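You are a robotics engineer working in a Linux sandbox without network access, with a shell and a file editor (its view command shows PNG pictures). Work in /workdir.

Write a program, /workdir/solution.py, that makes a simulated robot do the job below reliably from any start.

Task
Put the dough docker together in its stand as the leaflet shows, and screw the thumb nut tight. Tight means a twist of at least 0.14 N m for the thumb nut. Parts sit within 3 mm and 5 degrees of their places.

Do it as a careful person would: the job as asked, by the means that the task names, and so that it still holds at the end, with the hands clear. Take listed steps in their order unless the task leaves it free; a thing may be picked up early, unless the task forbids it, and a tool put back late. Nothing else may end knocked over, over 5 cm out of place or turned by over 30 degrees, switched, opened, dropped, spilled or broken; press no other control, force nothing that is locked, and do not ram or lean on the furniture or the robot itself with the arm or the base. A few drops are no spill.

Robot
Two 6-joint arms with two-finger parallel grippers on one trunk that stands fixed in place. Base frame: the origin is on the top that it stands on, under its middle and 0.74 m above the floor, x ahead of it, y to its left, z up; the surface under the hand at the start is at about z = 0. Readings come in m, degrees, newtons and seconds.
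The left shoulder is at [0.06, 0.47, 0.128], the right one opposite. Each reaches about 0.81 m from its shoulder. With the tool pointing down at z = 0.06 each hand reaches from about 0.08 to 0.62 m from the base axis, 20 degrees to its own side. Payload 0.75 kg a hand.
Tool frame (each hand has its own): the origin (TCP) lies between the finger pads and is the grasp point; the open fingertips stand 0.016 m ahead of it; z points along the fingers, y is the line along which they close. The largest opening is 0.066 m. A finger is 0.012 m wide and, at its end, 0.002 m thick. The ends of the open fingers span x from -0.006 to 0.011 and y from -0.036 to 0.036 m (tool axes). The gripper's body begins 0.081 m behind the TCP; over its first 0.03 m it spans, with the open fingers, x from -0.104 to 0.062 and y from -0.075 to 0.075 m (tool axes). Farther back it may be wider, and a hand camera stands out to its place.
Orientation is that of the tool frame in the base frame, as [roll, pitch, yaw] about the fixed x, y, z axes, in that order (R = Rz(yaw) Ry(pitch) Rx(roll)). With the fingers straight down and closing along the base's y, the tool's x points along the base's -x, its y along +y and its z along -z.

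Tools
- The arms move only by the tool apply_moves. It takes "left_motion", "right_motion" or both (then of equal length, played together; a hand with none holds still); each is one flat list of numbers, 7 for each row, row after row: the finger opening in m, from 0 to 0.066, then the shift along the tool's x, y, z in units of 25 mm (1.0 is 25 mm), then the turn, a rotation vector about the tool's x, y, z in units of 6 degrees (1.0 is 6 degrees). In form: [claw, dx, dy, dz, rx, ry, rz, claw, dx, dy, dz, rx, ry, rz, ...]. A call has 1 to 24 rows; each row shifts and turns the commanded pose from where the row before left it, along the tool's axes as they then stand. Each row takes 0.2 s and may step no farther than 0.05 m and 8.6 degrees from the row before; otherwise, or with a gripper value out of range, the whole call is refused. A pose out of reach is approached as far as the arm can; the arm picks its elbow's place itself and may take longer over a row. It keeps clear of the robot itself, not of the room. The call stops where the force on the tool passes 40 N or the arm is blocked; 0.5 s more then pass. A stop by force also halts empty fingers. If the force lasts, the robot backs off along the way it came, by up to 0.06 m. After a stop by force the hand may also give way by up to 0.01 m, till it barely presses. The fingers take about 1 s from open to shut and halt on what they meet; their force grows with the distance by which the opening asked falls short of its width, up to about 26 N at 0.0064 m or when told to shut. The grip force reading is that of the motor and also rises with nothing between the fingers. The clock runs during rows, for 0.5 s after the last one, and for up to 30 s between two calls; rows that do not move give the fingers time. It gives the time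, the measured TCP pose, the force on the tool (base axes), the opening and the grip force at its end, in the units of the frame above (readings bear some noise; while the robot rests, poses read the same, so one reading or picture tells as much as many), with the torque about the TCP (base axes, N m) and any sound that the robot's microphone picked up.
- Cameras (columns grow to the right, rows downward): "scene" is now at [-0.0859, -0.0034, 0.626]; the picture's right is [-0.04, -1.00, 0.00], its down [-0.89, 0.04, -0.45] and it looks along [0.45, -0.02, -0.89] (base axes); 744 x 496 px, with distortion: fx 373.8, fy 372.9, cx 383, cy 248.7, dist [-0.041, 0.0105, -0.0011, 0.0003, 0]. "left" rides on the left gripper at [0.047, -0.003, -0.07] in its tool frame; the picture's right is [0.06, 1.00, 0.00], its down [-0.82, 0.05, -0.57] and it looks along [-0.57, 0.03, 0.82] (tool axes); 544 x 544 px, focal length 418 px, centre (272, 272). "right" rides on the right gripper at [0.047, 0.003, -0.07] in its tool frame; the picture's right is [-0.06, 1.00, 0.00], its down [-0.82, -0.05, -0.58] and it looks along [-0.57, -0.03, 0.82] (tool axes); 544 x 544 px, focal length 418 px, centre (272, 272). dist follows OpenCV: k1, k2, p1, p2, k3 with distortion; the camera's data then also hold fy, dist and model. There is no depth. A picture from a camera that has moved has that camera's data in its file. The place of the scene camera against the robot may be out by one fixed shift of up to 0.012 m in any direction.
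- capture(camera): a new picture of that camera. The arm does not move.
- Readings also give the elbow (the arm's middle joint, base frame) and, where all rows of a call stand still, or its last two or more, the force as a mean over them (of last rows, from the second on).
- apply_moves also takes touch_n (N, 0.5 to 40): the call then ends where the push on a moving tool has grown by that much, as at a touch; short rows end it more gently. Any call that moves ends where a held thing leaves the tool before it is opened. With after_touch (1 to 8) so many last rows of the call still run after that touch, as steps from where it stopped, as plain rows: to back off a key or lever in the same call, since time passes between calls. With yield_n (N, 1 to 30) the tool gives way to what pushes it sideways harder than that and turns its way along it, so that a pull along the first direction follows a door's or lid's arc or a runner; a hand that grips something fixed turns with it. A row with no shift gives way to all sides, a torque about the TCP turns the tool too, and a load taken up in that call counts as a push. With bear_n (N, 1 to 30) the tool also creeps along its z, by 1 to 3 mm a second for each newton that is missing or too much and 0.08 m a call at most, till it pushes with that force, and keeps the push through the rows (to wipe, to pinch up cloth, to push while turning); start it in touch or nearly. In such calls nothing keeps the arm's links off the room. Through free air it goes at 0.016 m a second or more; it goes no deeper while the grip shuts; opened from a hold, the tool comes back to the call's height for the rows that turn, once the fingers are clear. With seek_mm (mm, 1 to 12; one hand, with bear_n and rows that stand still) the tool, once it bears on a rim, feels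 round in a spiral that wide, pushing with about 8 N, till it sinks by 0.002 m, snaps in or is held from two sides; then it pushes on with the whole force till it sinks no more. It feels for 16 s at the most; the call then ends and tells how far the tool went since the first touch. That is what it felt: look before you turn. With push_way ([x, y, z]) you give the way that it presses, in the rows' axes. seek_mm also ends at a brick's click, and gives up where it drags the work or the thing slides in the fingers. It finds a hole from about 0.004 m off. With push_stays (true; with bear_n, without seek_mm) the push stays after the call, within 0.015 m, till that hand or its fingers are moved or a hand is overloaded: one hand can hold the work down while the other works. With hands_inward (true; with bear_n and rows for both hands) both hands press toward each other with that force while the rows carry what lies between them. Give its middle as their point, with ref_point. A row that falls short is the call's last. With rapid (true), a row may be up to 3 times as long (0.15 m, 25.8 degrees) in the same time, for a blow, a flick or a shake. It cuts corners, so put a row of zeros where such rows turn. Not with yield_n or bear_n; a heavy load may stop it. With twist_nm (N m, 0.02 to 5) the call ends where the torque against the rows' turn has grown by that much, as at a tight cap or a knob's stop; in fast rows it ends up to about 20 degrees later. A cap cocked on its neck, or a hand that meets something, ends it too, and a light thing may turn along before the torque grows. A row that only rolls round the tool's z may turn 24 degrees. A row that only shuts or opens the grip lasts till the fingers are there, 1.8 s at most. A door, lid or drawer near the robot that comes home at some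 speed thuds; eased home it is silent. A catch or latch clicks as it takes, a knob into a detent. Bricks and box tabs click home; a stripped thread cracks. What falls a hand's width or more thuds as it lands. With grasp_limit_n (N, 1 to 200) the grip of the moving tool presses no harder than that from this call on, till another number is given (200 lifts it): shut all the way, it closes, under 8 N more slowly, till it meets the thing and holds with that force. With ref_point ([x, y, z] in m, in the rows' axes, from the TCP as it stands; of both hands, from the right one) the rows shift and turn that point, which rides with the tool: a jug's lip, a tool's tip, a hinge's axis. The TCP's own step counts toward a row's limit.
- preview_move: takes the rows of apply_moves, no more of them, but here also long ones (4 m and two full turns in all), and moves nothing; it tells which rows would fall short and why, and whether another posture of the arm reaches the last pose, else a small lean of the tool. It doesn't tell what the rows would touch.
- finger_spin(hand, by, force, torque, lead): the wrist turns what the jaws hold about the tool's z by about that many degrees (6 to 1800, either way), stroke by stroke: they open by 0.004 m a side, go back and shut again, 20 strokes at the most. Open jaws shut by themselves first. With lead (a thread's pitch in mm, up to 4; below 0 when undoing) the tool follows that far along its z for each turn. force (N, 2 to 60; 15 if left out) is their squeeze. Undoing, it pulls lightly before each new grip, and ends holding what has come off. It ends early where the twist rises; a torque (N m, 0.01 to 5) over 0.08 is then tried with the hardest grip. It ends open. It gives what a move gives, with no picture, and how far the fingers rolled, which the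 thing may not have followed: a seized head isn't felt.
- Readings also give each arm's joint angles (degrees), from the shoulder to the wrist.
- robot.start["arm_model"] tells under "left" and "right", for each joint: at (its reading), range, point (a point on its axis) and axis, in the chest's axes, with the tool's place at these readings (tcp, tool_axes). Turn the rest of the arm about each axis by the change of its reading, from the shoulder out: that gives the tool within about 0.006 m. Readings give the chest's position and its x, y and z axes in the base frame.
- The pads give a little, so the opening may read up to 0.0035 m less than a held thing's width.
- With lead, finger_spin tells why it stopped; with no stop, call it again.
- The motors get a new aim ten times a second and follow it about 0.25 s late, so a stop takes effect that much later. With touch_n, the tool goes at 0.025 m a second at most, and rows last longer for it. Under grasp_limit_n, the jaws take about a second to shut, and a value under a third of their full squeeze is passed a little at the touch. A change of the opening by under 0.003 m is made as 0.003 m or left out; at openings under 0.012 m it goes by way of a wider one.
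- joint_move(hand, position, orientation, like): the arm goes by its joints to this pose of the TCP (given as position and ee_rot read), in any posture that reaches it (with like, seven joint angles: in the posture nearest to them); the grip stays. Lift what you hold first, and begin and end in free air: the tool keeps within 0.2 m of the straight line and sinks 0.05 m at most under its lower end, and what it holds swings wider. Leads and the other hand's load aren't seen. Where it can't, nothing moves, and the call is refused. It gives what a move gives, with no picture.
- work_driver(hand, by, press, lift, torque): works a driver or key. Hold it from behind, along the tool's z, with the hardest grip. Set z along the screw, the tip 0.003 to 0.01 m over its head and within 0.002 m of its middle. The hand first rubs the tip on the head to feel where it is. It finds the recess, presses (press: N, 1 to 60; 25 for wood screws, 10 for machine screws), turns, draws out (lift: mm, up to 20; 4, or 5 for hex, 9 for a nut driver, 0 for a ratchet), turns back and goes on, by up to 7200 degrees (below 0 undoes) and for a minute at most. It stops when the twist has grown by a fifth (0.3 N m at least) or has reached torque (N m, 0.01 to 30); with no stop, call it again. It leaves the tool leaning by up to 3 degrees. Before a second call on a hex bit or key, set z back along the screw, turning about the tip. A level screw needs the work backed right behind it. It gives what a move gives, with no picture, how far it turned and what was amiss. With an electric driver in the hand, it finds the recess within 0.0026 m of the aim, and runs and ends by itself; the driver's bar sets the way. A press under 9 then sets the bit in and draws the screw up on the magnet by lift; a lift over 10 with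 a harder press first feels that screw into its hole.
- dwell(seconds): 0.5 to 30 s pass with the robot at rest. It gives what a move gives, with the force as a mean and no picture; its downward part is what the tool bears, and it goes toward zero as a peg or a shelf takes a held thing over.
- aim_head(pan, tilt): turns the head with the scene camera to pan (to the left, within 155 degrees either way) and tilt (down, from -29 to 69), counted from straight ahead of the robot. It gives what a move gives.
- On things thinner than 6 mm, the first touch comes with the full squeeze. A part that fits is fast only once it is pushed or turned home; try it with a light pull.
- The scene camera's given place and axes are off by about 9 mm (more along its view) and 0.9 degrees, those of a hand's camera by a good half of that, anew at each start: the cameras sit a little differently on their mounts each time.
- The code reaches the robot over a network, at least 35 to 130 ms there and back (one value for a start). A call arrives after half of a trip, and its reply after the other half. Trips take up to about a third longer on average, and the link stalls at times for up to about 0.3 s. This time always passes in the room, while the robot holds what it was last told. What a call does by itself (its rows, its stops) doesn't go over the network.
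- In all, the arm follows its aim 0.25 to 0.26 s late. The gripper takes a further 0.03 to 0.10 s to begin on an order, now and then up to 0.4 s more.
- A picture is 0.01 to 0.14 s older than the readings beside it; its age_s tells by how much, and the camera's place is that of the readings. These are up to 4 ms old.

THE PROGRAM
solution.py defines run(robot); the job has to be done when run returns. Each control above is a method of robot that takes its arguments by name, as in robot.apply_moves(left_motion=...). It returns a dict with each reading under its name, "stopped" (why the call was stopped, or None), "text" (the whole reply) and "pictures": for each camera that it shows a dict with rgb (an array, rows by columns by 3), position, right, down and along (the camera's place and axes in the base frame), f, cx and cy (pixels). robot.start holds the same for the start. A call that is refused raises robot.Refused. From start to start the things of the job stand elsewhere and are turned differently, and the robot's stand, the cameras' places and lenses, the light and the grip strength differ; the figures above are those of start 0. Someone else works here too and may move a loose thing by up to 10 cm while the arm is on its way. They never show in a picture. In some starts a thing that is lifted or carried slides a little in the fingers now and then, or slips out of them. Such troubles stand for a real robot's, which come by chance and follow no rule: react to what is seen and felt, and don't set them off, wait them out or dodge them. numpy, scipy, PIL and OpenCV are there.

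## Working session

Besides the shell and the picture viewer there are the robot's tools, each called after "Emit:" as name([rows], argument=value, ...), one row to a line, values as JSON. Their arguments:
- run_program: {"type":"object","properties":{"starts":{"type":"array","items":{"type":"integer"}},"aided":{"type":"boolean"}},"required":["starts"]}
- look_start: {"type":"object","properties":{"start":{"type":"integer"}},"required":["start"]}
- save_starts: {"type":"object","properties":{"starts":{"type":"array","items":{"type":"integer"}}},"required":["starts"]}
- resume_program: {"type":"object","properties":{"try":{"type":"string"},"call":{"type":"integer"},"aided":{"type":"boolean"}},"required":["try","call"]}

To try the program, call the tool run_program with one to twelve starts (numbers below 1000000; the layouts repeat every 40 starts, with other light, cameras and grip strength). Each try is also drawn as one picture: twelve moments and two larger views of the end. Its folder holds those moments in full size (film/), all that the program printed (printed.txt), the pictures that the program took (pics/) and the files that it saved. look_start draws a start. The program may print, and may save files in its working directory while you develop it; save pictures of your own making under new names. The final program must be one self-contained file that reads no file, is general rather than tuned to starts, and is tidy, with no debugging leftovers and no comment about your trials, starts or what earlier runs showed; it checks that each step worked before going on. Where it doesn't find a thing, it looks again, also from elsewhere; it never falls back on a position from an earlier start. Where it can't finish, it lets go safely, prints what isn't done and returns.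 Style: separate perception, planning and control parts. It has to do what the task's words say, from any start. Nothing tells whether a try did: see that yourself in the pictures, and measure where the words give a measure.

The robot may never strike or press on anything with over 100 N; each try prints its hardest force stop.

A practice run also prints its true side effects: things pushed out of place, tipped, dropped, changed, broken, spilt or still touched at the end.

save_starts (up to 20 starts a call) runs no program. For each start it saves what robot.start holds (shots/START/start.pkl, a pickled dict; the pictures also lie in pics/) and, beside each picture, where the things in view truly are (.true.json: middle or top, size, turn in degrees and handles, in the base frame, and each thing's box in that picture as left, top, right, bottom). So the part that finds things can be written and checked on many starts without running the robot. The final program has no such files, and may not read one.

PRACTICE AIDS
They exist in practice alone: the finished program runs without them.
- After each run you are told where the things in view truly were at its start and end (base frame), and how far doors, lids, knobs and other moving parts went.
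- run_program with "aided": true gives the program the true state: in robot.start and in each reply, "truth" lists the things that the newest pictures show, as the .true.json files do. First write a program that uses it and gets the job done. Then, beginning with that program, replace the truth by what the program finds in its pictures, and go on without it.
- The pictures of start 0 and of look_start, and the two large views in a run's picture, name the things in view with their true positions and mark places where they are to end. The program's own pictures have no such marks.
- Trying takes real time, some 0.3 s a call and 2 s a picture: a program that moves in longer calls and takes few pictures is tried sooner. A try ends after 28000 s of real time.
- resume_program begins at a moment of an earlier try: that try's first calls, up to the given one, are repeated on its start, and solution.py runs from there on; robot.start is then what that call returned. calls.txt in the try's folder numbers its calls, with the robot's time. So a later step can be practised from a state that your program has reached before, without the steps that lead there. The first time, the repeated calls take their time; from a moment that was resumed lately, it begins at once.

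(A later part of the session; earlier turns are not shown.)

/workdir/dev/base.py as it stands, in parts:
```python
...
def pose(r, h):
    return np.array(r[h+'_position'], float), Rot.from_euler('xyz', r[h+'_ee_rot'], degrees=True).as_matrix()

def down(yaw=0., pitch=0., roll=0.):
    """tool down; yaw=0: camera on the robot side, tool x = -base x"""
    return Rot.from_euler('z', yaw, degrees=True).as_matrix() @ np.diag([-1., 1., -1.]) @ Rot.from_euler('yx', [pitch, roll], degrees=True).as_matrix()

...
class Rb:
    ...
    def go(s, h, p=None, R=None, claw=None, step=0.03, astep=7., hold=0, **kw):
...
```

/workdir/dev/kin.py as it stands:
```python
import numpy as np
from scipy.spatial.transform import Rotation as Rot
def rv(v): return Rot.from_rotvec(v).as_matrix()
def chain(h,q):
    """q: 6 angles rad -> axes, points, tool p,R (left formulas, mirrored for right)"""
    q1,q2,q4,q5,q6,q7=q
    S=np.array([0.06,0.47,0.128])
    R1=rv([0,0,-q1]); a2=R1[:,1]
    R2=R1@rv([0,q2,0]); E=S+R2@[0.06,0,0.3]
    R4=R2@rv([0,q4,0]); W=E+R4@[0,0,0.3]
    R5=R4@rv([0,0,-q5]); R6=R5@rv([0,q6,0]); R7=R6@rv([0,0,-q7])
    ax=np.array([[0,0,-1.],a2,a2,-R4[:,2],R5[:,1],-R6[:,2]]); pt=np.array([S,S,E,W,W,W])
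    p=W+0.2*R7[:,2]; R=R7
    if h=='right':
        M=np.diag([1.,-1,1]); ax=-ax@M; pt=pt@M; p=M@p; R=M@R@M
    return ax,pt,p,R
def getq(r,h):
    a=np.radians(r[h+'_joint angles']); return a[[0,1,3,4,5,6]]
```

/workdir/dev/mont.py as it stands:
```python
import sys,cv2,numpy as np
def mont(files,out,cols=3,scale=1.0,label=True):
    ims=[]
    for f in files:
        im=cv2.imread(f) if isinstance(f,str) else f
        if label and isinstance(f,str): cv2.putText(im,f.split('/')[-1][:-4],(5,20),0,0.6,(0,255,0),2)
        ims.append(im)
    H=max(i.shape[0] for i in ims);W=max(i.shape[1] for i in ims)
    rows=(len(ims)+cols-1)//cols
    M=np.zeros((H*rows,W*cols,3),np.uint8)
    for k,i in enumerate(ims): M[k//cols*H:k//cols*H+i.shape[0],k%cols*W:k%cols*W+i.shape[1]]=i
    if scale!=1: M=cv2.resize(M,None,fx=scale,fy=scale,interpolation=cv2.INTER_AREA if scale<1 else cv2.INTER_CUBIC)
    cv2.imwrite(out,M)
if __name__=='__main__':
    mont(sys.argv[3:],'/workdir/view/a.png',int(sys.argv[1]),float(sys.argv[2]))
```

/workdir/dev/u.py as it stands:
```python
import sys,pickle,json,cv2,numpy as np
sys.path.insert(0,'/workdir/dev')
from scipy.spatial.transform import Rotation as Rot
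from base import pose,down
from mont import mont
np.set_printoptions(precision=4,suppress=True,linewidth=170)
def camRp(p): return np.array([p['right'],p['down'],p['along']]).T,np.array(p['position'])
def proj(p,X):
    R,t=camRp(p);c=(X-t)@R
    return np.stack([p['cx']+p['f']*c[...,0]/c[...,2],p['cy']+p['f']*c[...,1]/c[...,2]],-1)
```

View /workdir/view/a.png

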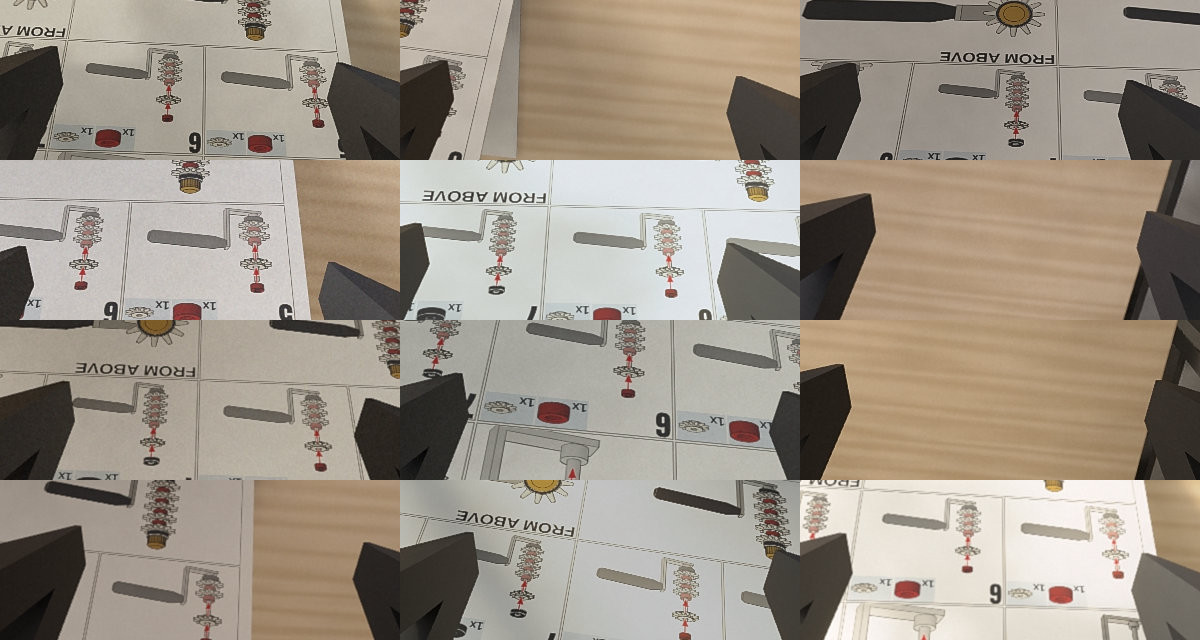

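```bash
cd /workdir && cat > dev/gt.py <<'EOF'
"""offline: per-image true camera poses by edge fitting, and kinematic model fits"""
from u import *
from kin import *
from scipy.optimize import least_squares
F=418.1
def project(R,t,X):
    c=(X-t)@R; return 272+F*c[:,:2]/c[:,2:3], c[:,2]
def chroma(rgb):
    im=cv2.GaussianBlur(rgb.astype(np.float32),(0,0),0.8)+4
    return np.log(im)
def finger_mask(rgb):
    # generous fixed mask of open fingers
    m=np.zeros((544,544),np.uint8)
    cv2.fillPoly(m,[np.array([[0,185],[175,135],[185,230],[110,544],[0,544]]),np.array([[544,185],[385,135],[370,230],[450,544],[544,544]])],1)
    return m>0
def board_mask(rgb,kind):
    L=chroma(rgb); 
    if kind=='yellow': s=(L[...,1]-L[...,2]); m=(s>0.6)&(L[...,0]-L[...,1]<0.3)&(L[...,1]>np.log(45))
    else: s=(L[...,2]-L[...,0]); m=(s>0.2)&(L[...,2]>np.log(45))
    return m
def board_points(rgb,kind):
    m=board_mask(rgb,kind).astype(np.uint8)
    m=cv2.morphologyEx(m,cv2.MORPH_OPEN,np.ones((3,3)))
    n,lab,st,_=cv2.connectedComponentsWithStats(m)
    keep=np.isin(lab,[i for i in range(1,n) if st[i,4]>1500]).astype(np.uint8)
    cs,_=cv2.findContours(keep,cv2.RETR_EXTERNAL,cv2.CHAIN_APPROX_NONE)
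    if not cs: return np.zeros((0,2))
    L=chroma(rgb); I=np.exp(L)
    P=[]
    sig=(I[...,0]*0.3+I[...,1]*0.7-I[...,2]) if kind=='yellow' else (I[...,2]-I[...,0])
    for c in cs:
        c=c[:,0].astype(np.float32)
        t=np.roll(c,-4,0)-np.roll(c,4,0); t/=np.linalg.norm(t,axis=1,keepdims=True)+1e-9
        nrm=np.stack([-t[:,1],t[:,0]],1)
        c=c[::3];nrm=nrm[::3]
        o=c+nrm*6; ok=(np.minimum(c,o).min(1)>3)&(np.maximum(c,o).max(1)<540)
        c,nrm,o=c[ok],nrm[ok],o[ok]
        Lo=L[o[:,1].astype(int),o[:,0].astype(int)]
        wood=(Lo[:,0]-Lo[:,1]>0.05)&(Lo[:,0]-Lo[:,1]<0.35)&(Lo[:,1]-Lo[:,2]>0.1)&(Lo[:,1]-Lo[:,2]<0.5)&(Lo[:,1]>np.log(70))
        c,nrm=c[wood],nrm[wood]
        if not len(c): continue
        s=np.arange(-3,3.01,0.5,dtype=np.float32)
        g=c[:,None]+nrm[:,None]*s[None,:,None]
        v=cv2.remap(sig,g[...,0],g[...,1],cv2.INTER_LINEAR)
        d=np.maximum(v[:,:-1]-v[:,1:],0)**2
        off=(d*(s[:-1]+0.25)).sum(1)/(d.sum(1)+1e-9)
        P.append(c+nrm*off[:,None])
    return np.vstack(P) if P else np.zeros((0,2))
def board_res(R,t,b,size,pts):
    """signed px distance of pts from the box silhouette"""
    rays=np.c_[(pts-272)/F,np.ones(len(pts))]
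    Rb=rv([0,0,b[2]]); c=Rb.T@(t-[b[0],b[1],0]); Rc=Rb.T@R
    best=None
    for ax in (0,1):
        for sg in (1,-1):
            z=0. if c[ax]*sg>size[ax]/2 else 0.008
            p=np.zeros(3);p[ax]=sg*size[ax]/2;p[2]=z;d=np.zeros(3);d[1-ax]=1
            n=np.cross(p-c,d); 
            if n@(np.array([0,0,0.004])-c)>0: n=-n
            n=Rc.T@n
            e=rays@n/np.linalg.norm(n[:2])*F
            best=e if best is None else np.maximum(best,e)
    return best
SIZE={'yellow':(0.27,0.15),'blue':(0.27,0.19)}
def model_cam(h,q,Rg,tg,x):
    """x: dq(6), mount rot(3), mount t(3)"""
    _,_,p0,R0=chain(h,q); _,_,p1,R1=chain(h,q+x[:6])
    Rm=R0.T@Rg; tm=R0.T@(tg-p0)
    return R1@rv(x[6:9])@Rm, p1+R1@(tm+x[9:12])
def load(run,h):
    L=pickle.load(open(f'/workdir/runs/{run}/log.pkl','rb'))
    V=[]
    for c,p,r in L[7:]:
        if c!=h: continue
        Rg,tg=camRp(p); u,_,vt=np.linalg.svd(Rg); Rg=u@vt
        V.append(dict(rgb=p['rgb'],Rg=Rg,tg=tg,q=getq(r,h),r=r,pts={k:board_points(p['rgb'],k) for k in SIZE}))
    return V
if __name__=='__main__':
  for run,B in (('007_start0',{'blue':[0.117,0.24,0],'yellow':[0.12,-0.243,np.radians(-1)]}),('007_start9',{'blue':[0.167,0.24,0],'yellow':[0.157,-0.232,np.radians(6)]})):
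    for h in ('left','right'):
        V=load(run,h); k='blue' if h=='left' else 'yellow'
        def res(x,per=False):
            out=[]
            for v in V:
                R,t=model_cam(h,v['q'],v['Rg'],v['tg'],x)
                out.append(board_res(R,t,np.array(B[k])+x[12:15],SIZE[k],v['pts'][k]))
            if per: return out
            return np.r_[np.concatenate(out)*0.3,x[:6]/0.05,x[6:9]/0.01,x[9:12]/0.005,x[12:14]/0.0004,x[14]/0.005]
        x=np.zeros(15)
        for sc in (10,3,0.5): x=least_squares(res,x,loss='soft_l1' if sc>1 else 'cauchy',f_scale=sc,x_scale=0.01).x
        print(run,h,'dq',np.degrees(x[:6]).round(2),'mr',np.degrees(x[6:9]).round(2),'mt',(x[9:12]*1000).round(1),'b',(x[12:15]*1000).round(1))
        print('   ',[('%.1f'%np.median(np.abs(e)) if len(e) else '-') for e in res(x,True)])
EOF
cd dev && time python3 gt.py
```

```text
007_start0 left dq [-0.12 -0.22  0.08 -0.06 -0.07  2.37] mr [-0.14 -0.51 -0.06] mt [ 2.   1.3 -6.5] b [-0.  -0.3  2.2]
    ['0.6', '0.1', '0.3', '0.1', '0.3', '0.4', '0.2', '0.3', '0.5', '0.2', '0.1', '0.3', '0.5', '0.4', '0.3', '0.7', '1.9', '2.1', '0.2', '-']
007_start0 right dq [ 0.75 -0.56  0.53 -4.27 -0.12 -1.31] mr [ 0.07  0.14 -0.03] mt [ 2.2 -6.3 -6.6] b [ -0.   -4.7 -16.6]
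    ['0.4', '0.4', '0.3', '0.2', '0.4', '0.4', '0.5', '0.3', '0.4', '0.4', '0.3', '0.4', '0.5', '0.4', '0.3', '2.6', '-', '-', '-', '-']
007_start9 left dq [ 1.35 -0.06  0.06  0.   -1.88 -2.14] mr [ 0.5  -0.19  0.04] mt [ 0.9 -3.3 -5.5] b [  0.   -3.8 -23.3]
    ['0.3', '0.3', '0.2', '0.1', '0.6', '0.2', '0.3', '0.3', '0.6', '0.3', '0.2', '0.4', '0.3', '0.4', '0.2', '0.8', '2.6', '2.9', '2.8', '-']
007_start9 right dq [ 1.58 -0.35 -0.03 -2.31 -0.5   0.98] mr [ 0.34 -0.1  -0.01] mt [ 0.9 -7.1 -0.6] b [ 0.1  0.1 18.4]
    ['0.1', '0.2', '0.2', '0.2', '0.2', '0.3', '0.6', '0.3', '0.2', '0.3', '0.3', '0.4', '0.5', '0.3', '0.2', '0.8', '4.8', '-', '-', '-']
real	0m6.686s
user	0m11.308s
sys	0m0.499s
```

```bash
cd /workdir && python3 -c "
import sys;sys.path.insert(0,'dev')
from u import *
L=pickle.load(open('runs/008_start9/log.pkl','rb'))
print([L[k][2]['left_finger_gap'] for k in range(5,10)],[L[k][2]['left_finger_force'] for k in range(5,10)])
ims=[(255*(L[k][1]['rgb'][:,:,::-1]/255.)**0.6).astype(np.uint8) for k in (5,7,9)]
mont(ims,'view/a.png',3)
"
```

```text
[0.066, 0.0499, 0.0299, 0.02, 0.0] [0.1, 0.1, 0.0, 0.1, 25.8]
```

View /workdir/view/a.png

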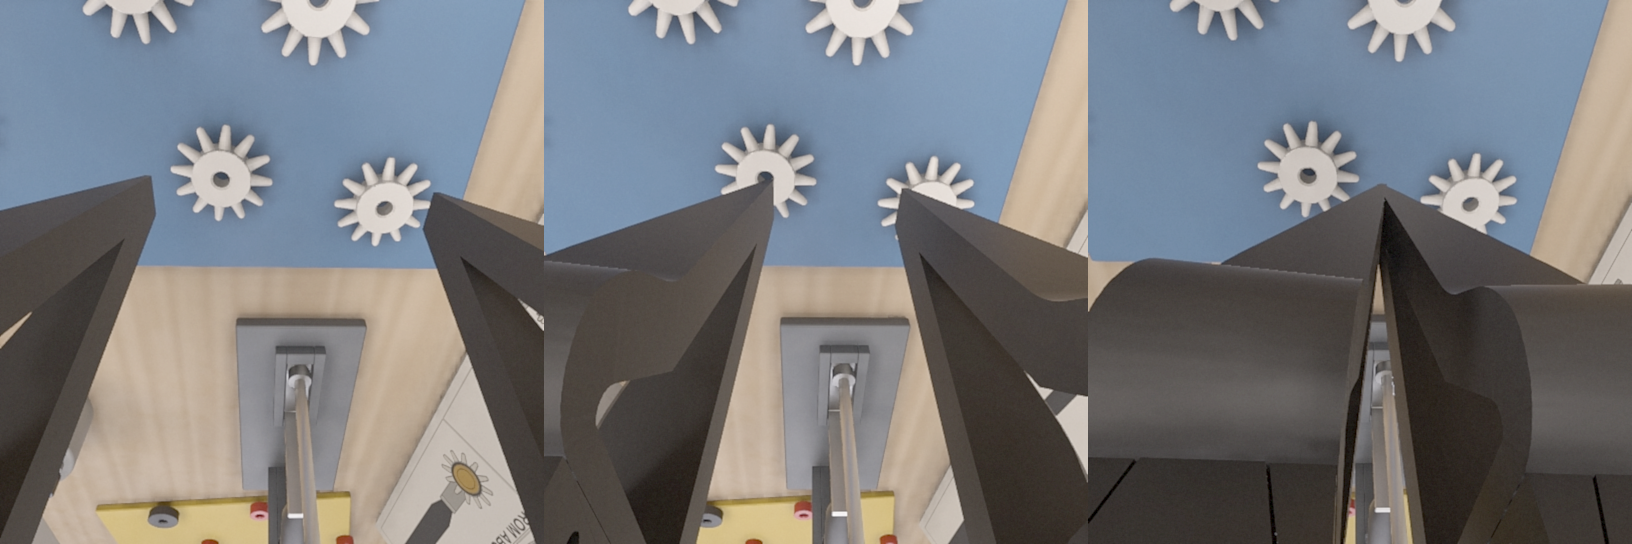

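```bash
cd /workdir && cat > dev/fing.py <<'EOF'
from u import *
from kin import *
from scipy.optimize import least_squares
F=418.1
MOUNT={'left':(np.array([47.3,-2.85,-69.9])/1000,np.radians([-28.08,-26.42,83.62])),'right':(np.array([47.3,2.85,-69.9])/1000,np.radians([-26.88,-28.5,90.21]))}
def segs(G,gap):
    A,B,C,D=G.reshape(4,3)
    out=[]
    for s in (-1,1):
        f=lambda P: np.array([P[0],s*(P[1]+gap/2),P[2]])
        out+= [(f(A),f(C)),(f(B),f(A)),(f(D),f(B))] if s<0 else [(f(C),f(A)),(f(A),f(B)),(f(B),f(D))]
    return out
U=[np.linspace(0.05,0.95,16),np.linspace(0.15,0.85,8),np.linspace(0.05,0.95,20)]*2
def pts(G,gap,h,m):
    t=MOUNT[h][0]+m[3:];R=rv(m[:3])@rv(MOUNT[h][1])
    P=[];N=[]
    for (a,b),u in zip(segs(G,gap),U):
        c=(np.array([a,b])-t)@R; q=272+F*c[:,:2]/c[:,2:]
        d=q[1]-q[0];d/=np.linalg.norm(d)
        P.append(q[0]+u[:,None]*(q[1]-q[0]));N.append(np.tile([-d[1],d[0]],(len(u),1)))
    return np.vstack(P),np.vstack(N)
def samp(im,P): return cv2.remap(im,P[...,0].astype(np.float32),P[...,1].astype(np.float32),cv2.INTER_LINEAR,borderMode=cv2.BORDER_REPLICATE)
def find(im,P,N,r):
    s=np.arange(-r,r+0.01,0.5)
    v=samp(im,P[:,None]+N[:,None]*s[None,:,None]); d=v[:,2:]-v[:,:-2]; s=s[1:-1]
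    k=np.clip(d.argmax(1),1,d.shape[1]-2);i=np.arange(len(k))
    a,b,c=d[i,k-1],d[i,k],d[i,k+1]
    off=s[k]+0.5*np.clip(0.5*(a-c)/np.minimum(a-2*b+c,-1e-6),-1,1)
    return P+N*off[:,None],(b>6)&(P.min(1)>3)&(P.max(1)<540)
def coarse(im,G,gap,h):
    best=None
    for dz in np.arange(-0.012,0.0121,0.002):
        P,N=pts(G,gap,h,np.zeros(6))
        ms=[np.r_[0,0,0,dx,dy,dz] for dx in np.arange(-0.012,0.0121,0.0015) for dy in np.arange(-0.012,0.0121,0.0015)]
        PP=np.array([pts(G,gap,h,m)[0] for m in ms])
        sc=np.clip(samp(im,PP+N*5)-samp(im,PP-N*5),-10,40).mean(1)
        if best is None or sc.max()>best[0]: best=(sc.max(),ms[sc.argmax()])
    return best[1]
if __name__=='__main__':
    D=[]
    g=lambda rgb: cv2.GaussianBlur(rgb.astype(np.float32).mean(2),(0,0),0.7)
    for s in range(0,40):
        d=pickle.load(open(f'/workdir/shots/{s}/start.pkl','rb'))
        for h in('left','right'): D.append(dict(h=h,ims=[(g(d['pictures'][h]['rgb']),0.066)],s=s))
    L=pickle.load(open('/workdir/runs/008_start9/log.pkl','rb'))
    D[18]['ims']+=[(g(L[k][1]['rgb']),L[k][2]['left_finger_gap']) for k in (5,6,7,8)]
    G=np.array([[4,0,16],[-4,0,16],[13,8,-8],[-17,3,-25]]).ravel()/1000
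    import os
    if os.path.exists('fing.pkl'): G,M=pickle.load(open('fing.pkl','rb'))
    else: M=np.array([coarse(d['ims'][0][0],G,0.066,d['h']) for d in D])
    for r in (12,8,5,3,3,2,2):
        obs=[[find(im,*pts(G,gap,d['h'],m),r) for im,gap in d['ims']] for d,m in zip(D,M)]
        def one(G,m,d,o):
            out=[]
            for (im,gap),(Q,ok) in zip(d['ims'],o):
                P,N=pts(G,gap,d['h'],m); out.append(((P-Q)*N).sum(1)*ok)
            return np.concatenate(out)
        # joint GN with Schur-free dense solve
        for it in range(3):
            n=12+6*len(D);H=np.zeros((n,n));b=np.zeros(n);E=[]
            for i,(d,o) in enumerate(zip(D,obs)):
                x=np.r_[G,M[i]];e=one(G,M[i],d,o);E.append(e)
                J=np.array([(one((x+k)[:12],(x+k)[12:],d,o)-e)/1e-6 for k in np.eye(18)*1e-6]).T
                w=1/(1+(e/(r/5))**2)/0.5**2
                idx=np.r_[0:12,12+6*i:18+6*i];H[np.ix_(idx,idx)]+=J.T@(J*w[:,None]);b[idx]+=J.T@(w*e)
            pw=np.r_[np.ones(12)*1e4,np.tile([1/0.006**2]*3+[1/0.003**2]*3,len(D))]
            pw[[8,11]]=1e12
            H+=np.diag(pw);b[12:]+=pw[12:]*M.ravel()
            dx=-np.linalg.solve(H,b);G=G+dx[:12];M=M+dx[12:].reshape(-1,6)
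        print(r,(G*1000).round(2),np.median([np.median(np.abs(e)) for e in E]),np.sum([np.median(np.abs(e))>0.5 for e in E]))
    pickle.dump((G,M),open('fing.pkl','wb'))
    print('mean',np.degrees(M[:,:3].mean(0)),M[:,3:].mean(0)*1000,'std',np.degrees(M[:,:3].std(0)),M[:,3:].std(0)*1000)
    for i in (0,1,18,19): print(i,np.degrees(M[i,:3]).round(2),(M[i,3:]*1000).round(1))
    print(np.abs(M[:,3:]).max(0)*1000)
EOF
cd dev && time python3 fing.py
```

```text
12 [  8.86   0.5   17.99  -0.8   -0.13  16.47  14.41  11.16  -8.   -16.08   4.18 -25.  ] 0.16383187126192367 4
8 [  9.1    0.33  17.52  -0.79  -0.13  16.43  14.04  12.15  -8.   -16.14   4.22 -25.  ] 0.10357382898564535 0
5 [  9.09   0.35  17.57  -0.8   -0.12  16.45  14.    12.24  -8.   -16.12   4.21 -25.  ] 0.0882213843997569 0
3 [  9.05   0.38  17.63  -0.83  -0.1   16.49  13.99  12.27  -8.   -16.1    4.2  -25.  ] 0.08123361446459754 0
3 [  9.06   0.38  17.62  -0.82  -0.1   16.48  13.98  12.29  -8.   -16.11   4.2  -25.  ] 0.08183067430131295 0
2 [  9.03   0.4   17.68  -0.86  -0.08  16.53  13.98  12.27  -8.   -16.07   4.18 -25.  ] 0.08023608698221621 0
2 [  9.02   0.41  17.7   -0.86  -0.08  16.53  13.98  12.28  -8.   -16.07   4.18 -25.  ] 0.07945073637762412 0
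mean [-0.0207  0.      0.0286] [-0.      0.4456  0.0001] std [0.354  0.2953 0.3417] [4.3198 3.389  4.9898]
0 [-0.42 -0.44 -0.21] [ 2.2  0.4 -6. ]
1 [ 0.19  0.14 -0.35] [ 2.4 -7.  -6. ]
18 [ 0.18 -0.03 -0.04] [ 0.5 -4.3 -5. ]
19 [ 0.63 -0.14  0.42] [ 1.4 -6.3  0.1]
[ 9.7251  9.2427 11.6865]
real	0m39.570s
user	0m39.508s
sys	0m0.208s
```

```bash
cd /workdir
cat dev/base.py > solution.py && cat >> solution.py <<'EOF'

def run(robot):
    b = Rb(robot); b.verbose = False
    t0 = time.time()
    b.go('left', [0.22, 0.25, 0.3], down(-45))
    b.go('right', [0.22, -0.25, 0.3], down(45))
    log = []
    def rec(tag, h): log.append((tag, h, b.cmd[h], {k: v for k, v in b.r.items() if k not in ('pictures', 'text')}))
    for h, sg in (('left', 1), ('right', -1)):
        p = np.array([0.18, 0.06, 0.22]); R = down(40*sg, 30)
        b.go(h, [0.15, 0.2*sg, 0.25], R)
        b.go(h, p, R); rec('arr', h)
        for i in range(5):
            b.r = robot.dwell(seconds=0.5 if i < 3 else 3); rec('dwell', h)
        for ax in range(3):
            for s in [1]*7+[-1]*10+[1]*3:
                p = p + np.eye(3)[ax]*0.001*s
                b.go(h, p); rec('step%d' % ax, h)
            b.r = robot.dwell(seconds=2); rec('dwell', h)
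        b.go(h, [0.15, 0.2*sg, 0.25], R)
        b.go(h, [0.22, 0.25*sg, 0.3], down(-45*sg))
    pickle.dump(log, open('mlog.pkl', 'wb'))
    print('real', t0, time.time()-t0)
EOF
```

```text
(no output)
```

Emit:
run_program(starts=[9,3])

```text
start 9: the program ran to its end; ended at 155 s after 146 calls; force stops 0; side effects: none; picture: runs/009_start9/film.png
truly, at the start (base frame, m): end bush middle [0.088, -0.174, 0.013], turned 57.0 degrees; pin wheel middle [0.033, 0.237, 0.014], turned -39.0 degrees; spacer ring middle [0.287, -0.238, 0.013], turned 76.0 degrees; pin wheel middle [0.137, 0.294, 0.014], turned 156.0 degrees; spacer ring middle [0.179, -0.302, 0.013], turned -7.0 degrees; pin wheel middle [0.169, 0.208, 0.014], turned 83.0 degrees; spacer ring middle [0.189, -0.16, 0.013], turned 29.0 degrees; pin wheel middle [0.212, 0.287, 0.014], turned -90.0 degrees; spacer ring middle [0.132, -0.248, 0.013], turned -75.0 degrees; pin wheel middle [0.255, 0.193, 0.014], turned -90.0 degrees; end bush middle [0.085, -0.286, 0.013], turned -151.0 degrees; thumb nut middle [0.232, -0.27, 0.017], turned -74.0 degrees; docker handle middle [0.217, -0.024, 0.084], turned -90.0 degrees; dough docker leaflet middle [0.432, -0.01, 0.133], turned -95.0 degrees; docker stand middle [0.217, -0.01, 0.045], turned -90.0 degrees; blue wheel board middle [0.167, 0.24, 0.004], turned -90.0 degrees
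truly, at the end (base frame, m): end bush middle [0.088, -0.174, 0.013], turned 57.0 degrees; pin wheel middle [0.033, 0.237, 0.014], turned -39.0 degrees; spacer ring middle [0.287, -0.238, 0.013], turned 76.0 degrees; pin wheel middle [0.137, 0.294, 0.014], turned 156.0 degrees; spacer ring middle [0.179, -0.302, 0.013], turned -7.0 degrees; pin wheel middle [0.169, 0.208, 0.014], turned 83.0 degrees; spacer ring middle [0.189, -0.16, 0.013], turned 29.0 degrees; pin wheel middle [0.212, 0.287, 0.014], turned -90.0 degrees; spacer ring middle [0.132, -0.248, 0.013], turned -75.0 degrees; pin wheel middle [0.255, 0.193, 0.014], turned -90.0 degrees; end bush middle [0.085, -0.286, 0.013], turned -151.0 degrees; thumb nut middle [0.232, -0.27, 0.017], turned -74.0 degrees; yellow parts board middle [0.157, -0.232, 0.004], turned -84.0 degrees; blue wheel board middle [0.167, 0.24, 0.004], turned -90.0 degrees; docker handle middle [0.217, -0.024, 0.084], turned -90.0 degrees; docker stand middle [0.217, -0.01, 0.045], turned -90.0 degrees
real 1798269947.658839 169.68664360046387

start 3: the program ran to its end; ended at 163 s after 146 calls; force stops 0; side effects: none; picture: runs/009_start3/film.png
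truly, at the start (base frame, m): end bush middle [0.187, -0.264, 0.013], turned 92.0 degrees; pin wheel middle [0.057, 0.223, 0.014], turned -84.0 degrees; spacer ring middle [0.215, -0.32, 0.011], turned 37.0 degrees; pin wheel middle [0.279, 0.188, 0.014], turned 96.0 degrees; spacer ring middle [0.03, -0.217, 0.013], turned -132.0 degrees; pin wheel middle [0.145, 0.216, 0.014], turned -90.0 degrees; spacer ring middle [0.097, -0.235, 0.013], turned 154.0 degrees; pin wheel middle [0.212, 0.287, 0.014], turned -90.0 degrees; spacer ring middle [0.263, -0.278, 0.013], turned -19.0 degrees; pin wheel middle [0.024, 0.302, 0.011], turned -131.0 degrees; end bush middle [0.015, -0.157, 0.009], turned 44.0 degrees; thumb nut middle [0.011, -0.31, 0.013], turned 79.0 degrees; dough docker leaflet middle [0.434, 0.01, 0.133], turned -87.0 degrees; docker handle middle [0.217, -0.025, 0.084], turned -90.0 degrees; yellow parts board middle [0.157, -0.24, 0.004], turned -90.0 degrees; docker stand middle [0.217, -0.01, 0.045], turned -90.0 degrees
truly, at the end (base frame, m): end bush middle [0.187, -0.264, 0.013], turned 92.0 degrees; pin wheel middle [0.057, 0.223, 0.014], turned -84.0 degrees; spacer ring middle [0.215, -0.32, 0.011], turned 37.0 degrees; pin wheel middle [0.279, 0.188, 0.014], turned 96.0 degrees; spacer ring middle [0.03, -0.217, 0.013], turned -132.0 degrees; pin wheel middle [0.145, 0.216, 0.014], turned -90.0 degrees; spacer ring middle [0.097, -0.235, 0.013], turned 154.0 degrees; pin wheel middle [0.212, 0.287, 0.014], turned -90.0 degrees; spacer ring middle [0.263, -0.278, 0.013], turned -19.0 degrees; pin wheel middle [0.024, 0.302, 0.011], turned -131.0 degrees; end bush middle [0.015, -0.157, 0.009], turned 44.0 degrees; thumb nut middle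 [0.011, -0.31, 0.013], turned 79.0 degrees; yellow parts board middle [0.157, -0.24, 0.004], turned -90.0 degrees; blue wheel board middle [0.167, 0.24, 0.004], turned -90.0 degrees; docker handle middle [0.217, -0.025, 0.084], turned -90.0 degrees; docker stand middle [0.217, -0.01, 0.045], turned -90.0 degrees
real 1798269947.694262 185.91425323486328
```

```bash
cd /workdir && python3 -c "
import sys;sys.path.insert(0,'dev')
from u import *;from kin import *
L=pickle.load(open('runs/009_start9/mlog.pkl','rb'))
p0=np.array([0.18,0.06,0.22])
for tag,h,(p,R),r in L:
    if h!='right': continue
    t,Q=pose(r,h)
    print(tag,'%.1f'%r['time_s'],((p-p0)*1000).round(0),((t-p0)*1000).round(1),np.degrees(Rot.from_matrix(Q@R.T).as_rotvec()).round(1),r[h+'_contact_force'])
"
```

```text
arr 84.4 [0. 0. 0.] [ 1.9 -3.1  2.5] [ 0.1 -0.5 -0.2] [-5.1, -10.8, -4.3]
dwell 85.5 [0. 0. 0.] [ 2.4 -1.8  2.5] [ 0.2 -0.4 -0.1] [-5.3, -12.5, -4.5]
dwell 86.6 [0. 0. 0.] [ 2.4 -1.6  2.6] [ 0.2 -0.4 -0.1] [-3.8, -11.0, -4.9]
dwell 87.7 [0. 0. 0.] [ 2.3 -1.5  2.7] [ 0.2 -0.4 -0.1] [-3.9, -10.2, -4.3]
dwell 91.2 [0. 0. 0.] [ 2.2 -1.3  2.7] [ 0.1 -0.5 -0. ] [-2.7, -8.3, -3.0]
dwell 94.8 [0. 0. 0.] [ 2.1 -1.3  2.6] [ 0.1 -0.5 -0. ] [-2.5, -6.6, -1.4]
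step0 95.6 [1. 0. 0.] [ 2.1 -1.1  2.6] [ 0.1 -0.5  0. ] [-5.1, -13.4, -6.1]
step0 96.4 [2. 0. 0.] [ 2.2 -1.   2.7] [ 0.1 -0.5  0. ] [-5.8, -12.1, -4.6]
step0 97.2 [3. 0. 0.] [ 2.2 -1.   2.7] [ 0.1 -0.5  0. ] [-4.5, -9.4, -3.7]
step0 97.9 [4. 0. 0.] [ 2.8 -1.4  2.7] [ 0.  -0.4 -0. ] [-6.5, -12.7, -5.2]
step0 98.7 [5. 0. 0.] [ 3.3 -0.9  2.6] [-0.1 -0.5  0.1] [-5.4, -12.9, -5.9]
step0 99.5 [6. 0. 0.] [ 5.  -1.5  2.7] [-0.1 -0.5 -0.1] [-5.6, -12.6, -5.3]
step0 100.3 [7. 0. 0.] [ 5.6 -1.   2.2] [-0.1 -0.5 -0. ] [-5.1, -12.1, -6.1]
step0 101.1 [6. 0. 0.] [ 5.7 -1.   2.2] [-0.1 -0.5 -0. ] [1.2, 0.6, 1.1]
step0 101.9 [5. 0. 0.] [ 5.7 -1.   2.1] [-0.1 -0.5 -0. ] [0.0, 0.2, 1.6]
step0 102.7 [4. 0. 0.] [ 5.8 -0.8  1.9] [-0.1 -0.5 -0.1] [1.5, 4.3, 3.9]
step0 103.4 [3. 0. 0.] [ 6.  -0.8  1.3] [-0.1 -0.5 -0.1] [3.0, 5.3, 3.9]
step0 104.2 [2. 0. 0.] [ 5.2 -0.4  0.9] [-0.1 -0.5 -0.1] [2.8, 4.8, 5.1]
step0 105.0 [1. 0. 0.] [ 3.6  0.3 -0.3] [-0.1 -0.4  0. ] [3.4, 6.2, 3.5]
step0 105.8 [0. 0. 0.] [ 3.2  0.  -1.2] [-0.3 -0.3 -0. ] [2.8, 6.5, 4.2]
step0 106.6 [-1.  0.  0.] [ 1.7  0.9 -2.1] [-0.3 -0.3 -0. ] [4.0, 6.9, 4.8]
step0 107.3 [-2.  0.  0.] [ 0.8  0.7 -3.3] [-0.5 -0.3 -0. ] [3.4, 7.5, 4.1]
step0 108.1 [-3.  0.  0.] [-0.1  0.7 -3.6] [-0.5 -0.2 -0.1] [4.3, 7.8, 4.3]
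step0 108.9 [-2.  0.  0.] [-0.4  0.8 -3.9] [-0.5 -0.2 -0.1] [3.0, 6.6, 2.9]
step0 109.7 [-1.  0.  0.] [-0.4  0.8 -4. ] [-0.5 -0.2 -0.1] [2.5, 4.4, 2.4]
step0 110.5 [0. 0. 0.] [-0.4  0.8 -4. ] [-0.5 -0.2 -0.1] [-0.4, 0.8, 0.4]
dwell 113.1 [0. 0. 0.] [-0.3  0.7 -4. ] [-0.5 -0.2 -0.1] [0.1, 0.7, 0.5]
step1 113.8 [0. 1. 0.] [-0.3  0.7 -3.9] [-0.5 -0.2 -0.1] [-4.5, -7.6, -4.5]
step1 114.6 [0. 2. 0.] [ 0.1  1.3 -1.2] [-0.2 -0.4 -0. ] [-5.8, -10.1, -4.8]
step1 115.4 [0. 3. 0.] [0.6 2.4 2.5] [ 0.1 -0.5 -0.1] [-5.1, -12.5, -4.8]
step1 116.2 [0. 4. 0.] [0.8 3.4 2.3] [ 0.1 -0.5 -0.1] [-6.6, -13.0, -5.8]
step1 117.0 [0. 5. 0.] [1.2 4.3 2.7] [ 0.1 -0.5 -0.1] [-5.4, -13.9, -5.3]
step1 117.8 [0. 6. 0.] [1.5 5.1 3. ] [ 0.1 -0.5 -0.1] [-5.3, -13.8, -6.0]
step1 118.6 [0. 7. 0.] [1.5 5.2 3. ] [ 0.1 -0.5 -0.1] [-5.3, -13.6, -7.2]
step1 119.3 [0. 6. 0.] [1.4 5.3 3.1] [ 0.1 -0.5 -0.1] [-5.5, -12.5, -4.8]
step1 120.1 [0. 5. 0.] [1.4 5.3 3.1] [ 0.1 -0.5 -0.1] [-1.9, -4.1, -1.0]
step1 120.9 [0. 4. 0.] [1.2 5.1 2.1] [ 0.  -0.4 -0.1] [1.8, 5.3, 5.0]
step1 121.7 [0. 3. 0.] [ 0.9  4.  -2.8] [-0.6 -0.2 -0.1] [3.0, 8.8, 4.5]
step1 122.5 [0. 2. 0.] [ 0.6  3.5 -6.7] [-0.9 -0.  -0. ] [4.6, 10.7, 3.7]
step1 123.3 [0. 1. 0.] [ 0.6  3.5 -6.9] [-0.9 -0.1 -0.1] [4.0, 10.3, 4.2]
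step1 124.0 [0. 0. 0.] [ 0.1  2.8 -9.7] [-1.2  0.   0. ] [4.8, 11.9, 3.5]
step1 124.8 [ 0. -1.  0.] [  0.4   2.  -11.9] [-1.4  0.2  0.1] [5.6, 13.0, 4.8]
step1 125.6 [ 0. -2.  0.] [ -0.2   0.9 -14.5] [-1.6  0.2  0.1] [6.5, 15.1, 5.2]
step1 126.4 [ 0. -3.  0.] [  0.6  -0.3 -14.8] [-1.6  0.2  0.1] [6.7, 15.3, 4.7]
step1 127.2 [ 0. -2.  0.] [  0.7  -0.4 -14.6] [-1.6  0.2  0.1] [2.2, 5.4, -0.7]
step1 128.0 [ 0. -1.  0.] [  1.   -0.2 -13.8] [-1.5  0.1  0.1] [-2.4, -2.8, -4.5]
step1 128.8 [0. 0. 0.] [  1.1   0.4 -11.2] [-1.2  0.  -0.1] [-1.9, -4.4, -4.8]
dwell 131.3 [0. 0. 0.] [  1.1   0.6 -10.5] [-1.1  0.  -0. ] [-2.2, -2.8, -4.0]
step2 132.1 [0. 0. 1.] [  1.    0.4 -10. ] [-1.2 -0.  -0. ] [-1.9, -5.7, -4.9]
step2 132.9 [0. 0. 2.] [ 0.9  0.4 -8.1] [-1.2 -0.  -0. ] [-2.8, -5.4, -5.6]
step2 133.7 [0. 0. 3.] [ 1.   0.7 -4.9] [-0.9 -0.1 -0.1] [-2.6, -5.7, -4.9]
step2 134.5 [0. 0. 4.] [ 0.8  0.3 -4.5] [-1.  -0.1 -0. ] [-2.8, -6.6, -5.3]
step2 135.2 [0. 0. 5.] [ 0.8  0.  -3.4] [-1.  -0.1 -0. ] [-2.7, -5.8, -5.2]
step2 136.0 [0. 0. 6.] [1.  0.4 0.1] [-0.8 -0.1 -0. ] [-3.3, -8.1, -5.6]
step2 136.8 [0. 0. 7.] [1.  0.4 0.4] [-0.8 -0.1 -0. ] [-2.2, -3.4, -4.2]
step2 137.6 [0. 0. 6.] [1.  0.4 0.6] [-0.7 -0.2 -0.1] [-0.3, -2.7, -2.7]
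step2 138.4 [0. 0. 5.] [1.1 0.3 0.6] [-0.7 -0.2 -0.1] [3.1, 6.4, 2.9]
step2 139.2 [0. 0. 4.] [1.  0.5 0. ] [-0.7 -0.2 -0.1] [4.2, 9.5, 4.8]
step2 140.0 [0. 0. 3.] [ 1.1  0.7 -0.3] [-0.7 -0.2 -0.1] [3.8, 8.9, 3.9]
step2 140.7 [0. 0. 2.] [ 1.1  0.9 -1.9] [-0.7 -0.2 -0.1] [3.8, 9.7, 4.1]
step2 141.6 [0. 0. 1.] [ 1.   0.5 -5.8] [-0.9 -0.1 -0.1] [2.7, 8.2, 2.4]
step2 142.4 [0. 0. 0.] [ 1.2  0.8 -5.7] [-0.8 -0.1 -0.1] [4.4, 9.2, 3.8]
step2 143.2 [ 0.  0. -1.] [ 1.3  1.  -6. ] [-0.7 -0.2 -0.2] [4.1, 8.5, 4.3]
step2 144.0 [ 0.  0. -2.] [ 1.4  1.3 -6.6] [-0.7 -0.2 -0.2] [4.2, 9.3, 4.1]
step2 144.8 [ 0.  0. -3.] [ 1.2  0.8 -9.4] [-0.9 -0.1 -0.1] [4.1, 9.8, 5.1]
step2 145.6 [ 0.  0. -2.] [ 1.2  0.7 -9.7] [-0.9 -0.1 -0.1] [0.3, 1.3, -0.9]
step2 146.3 [ 0.  0. -1.] [ 1.1  0.5 -9.5] [-0.9 -0.1 -0.1] [-2.2, -4.6, -3.3]
step2 147.1 [0. 0. 0.] [ 0.9  0.2 -8.9] [-1. -0.  0.] [-2.0, -6.6, -4.8]
dwell 149.7 [0. 0. 0.] [ 0.9  0.3 -7.8] [-0.9 -0.1 -0.1] [-2.2, -4.3, -4.0]
```

```bash
cd /workdir && cat >> dev/kin.py <<'EOF'
def ik(h,p,R,near=None):
    if h=='right':
        M=np.diag([1.,-1,1]); p=M@p; R=M@R@M
    W=p-0.2*R[:,2]-[0.06,0.47,0.128]
    q1=np.arctan2(-W[1],W[0]); r=np.hypot(W[0],W[1]); d=np.hypot(r,W[2])
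    l1=np.hypot(0.06,0.3);l2=0.3;o=np.arctan2(0.06,0.3)
    c=(d*d-l1*l1-l2*l2)/(2*l1*l2)
    if abs(c)>1: return None
    e=np.arccos(c)
    q2=np.arctan2(r,W[2])-np.arctan2(l2*np.sin(e),l1+l2*c)-o; q4=e+o
    R4=rv([0,0,-q1])@rv([0,q2+q4,0])
    a,b,c=Rot.from_matrix(R4.T@R).as_euler('ZYZ')
    sols=[np.array([q1,q2,q4,-a,b,-c]),np.array([q1,q2,q4,(-a)%(2*np.pi)-np.pi,-b,(-c)%(2*np.pi)-np.pi])]
    if near is None: return sols[0]
    return min(sols,key=lambda s:np.abs(s-near).sum())
EOF
python3 -c "
import sys;sys.path.insert(0,'dev')
from u import *;from kin import *
import matplotlib; matplotlib.use('Agg'); import matplotlib.pyplot as plt
fig,ax=plt.subplots(6,4,figsize=(18,12))
k=0
for run in ('009_start9','009_start3'):
  L=pickle.load(open(f'runs/{run}/mlog.pkl','rb'))
  for hh in ('left','right'):
    A=[];B=[]
    for tag,h,(p,R),r in L:
        if h!=hh: continue
        A.append(ik(h,p,R));B.append(ik(h,*pose(r,h)))
    A=np.degrees(A);B=np.degrees(B)
    for j in range(6): ax[j,k].plot(A[:,j],'.-');ax[j,k].plot(B[:,j],'.-');ax[j,k].grid()
    ax[0,k].set_title(run+hh);k+=1
plt.tight_layout();plt.savefig('view/a.png',dpi=85)
"
```

```text
Traceback (most recent call last):
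  File "<string>", line 4, in <module>
    import matplotlib; matplotlib.use('Agg'); import matplotlib.pyplot as plt
    ^^^^^^^^^^^^^^^^^
ModuleNotFoundError: No module named 'matplotlib'
```

View /workdir/view/a.png

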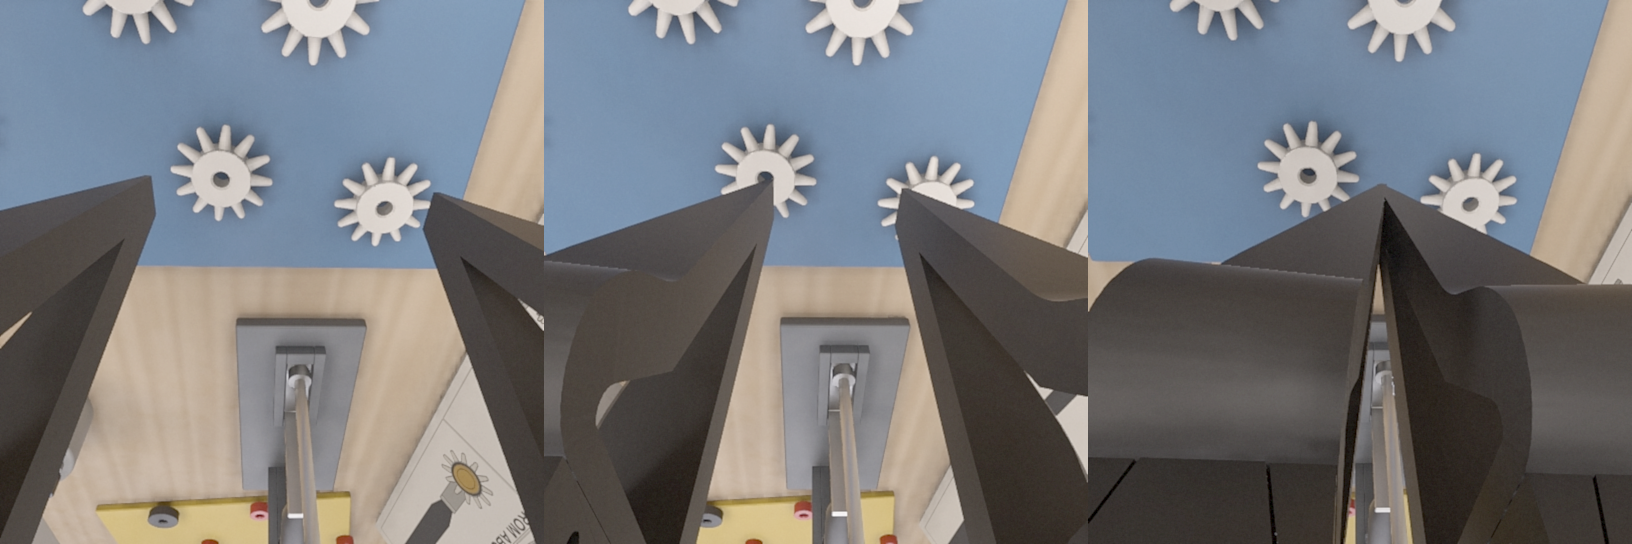

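```bash
cd /workdir && cat >> dev/u.py <<'EOF'
def plot(series,w=380,h=150,title=''):
    im=np.full((h,w,3),255,np.uint8);lo=min(np.min(s) for s in series);hi=max(np.max(s) for s in series)+1e-9
    for s,c in zip(series,[(200,0,0),(0,0,220),(0,150,0),(0,0,0)]):
        P=np.c_[np.linspace(35,w-3,len(s)),h-5-(np.array(s)-lo)/(hi-lo)*(h-10)].astype(np.int32)
        cv2.polylines(im,[P],False,c,1,cv2.LINE_AA)
    cv2.putText(im,'%.2f %s'%(hi-lo,title),(2,12),0,0.4,(0,0,0));cv2.rectangle(im,(0,0),(w-1,h-1),(180,180,180))
    return im
EOF
python3 -c "
import sys;sys.path.insert(0,'dev')
from u import *;from kin import *
cols=[]
for run in ('009_start9','009_start3'):
  L=pickle.load(open(f'runs/{run}/mlog.pkl','rb'))
  for hh in ('left','right'):
    A=[];B=[]
    for tag,h,(p,R),r in L:
        if h!=hh: continue
        A.append(ik(h,p,R));B.append(ik(h,*pose(r,h)))
    A=np.degrees(A);B=np.degrees(B)
    cols.append(np.vstack([plot([A[:,j],B[:,j]],title=hh+str(j)) for j in range(6)]))
cv2.imwrite('view/a.png',np.hstack(cols))
"
```

```text
(no output)
```

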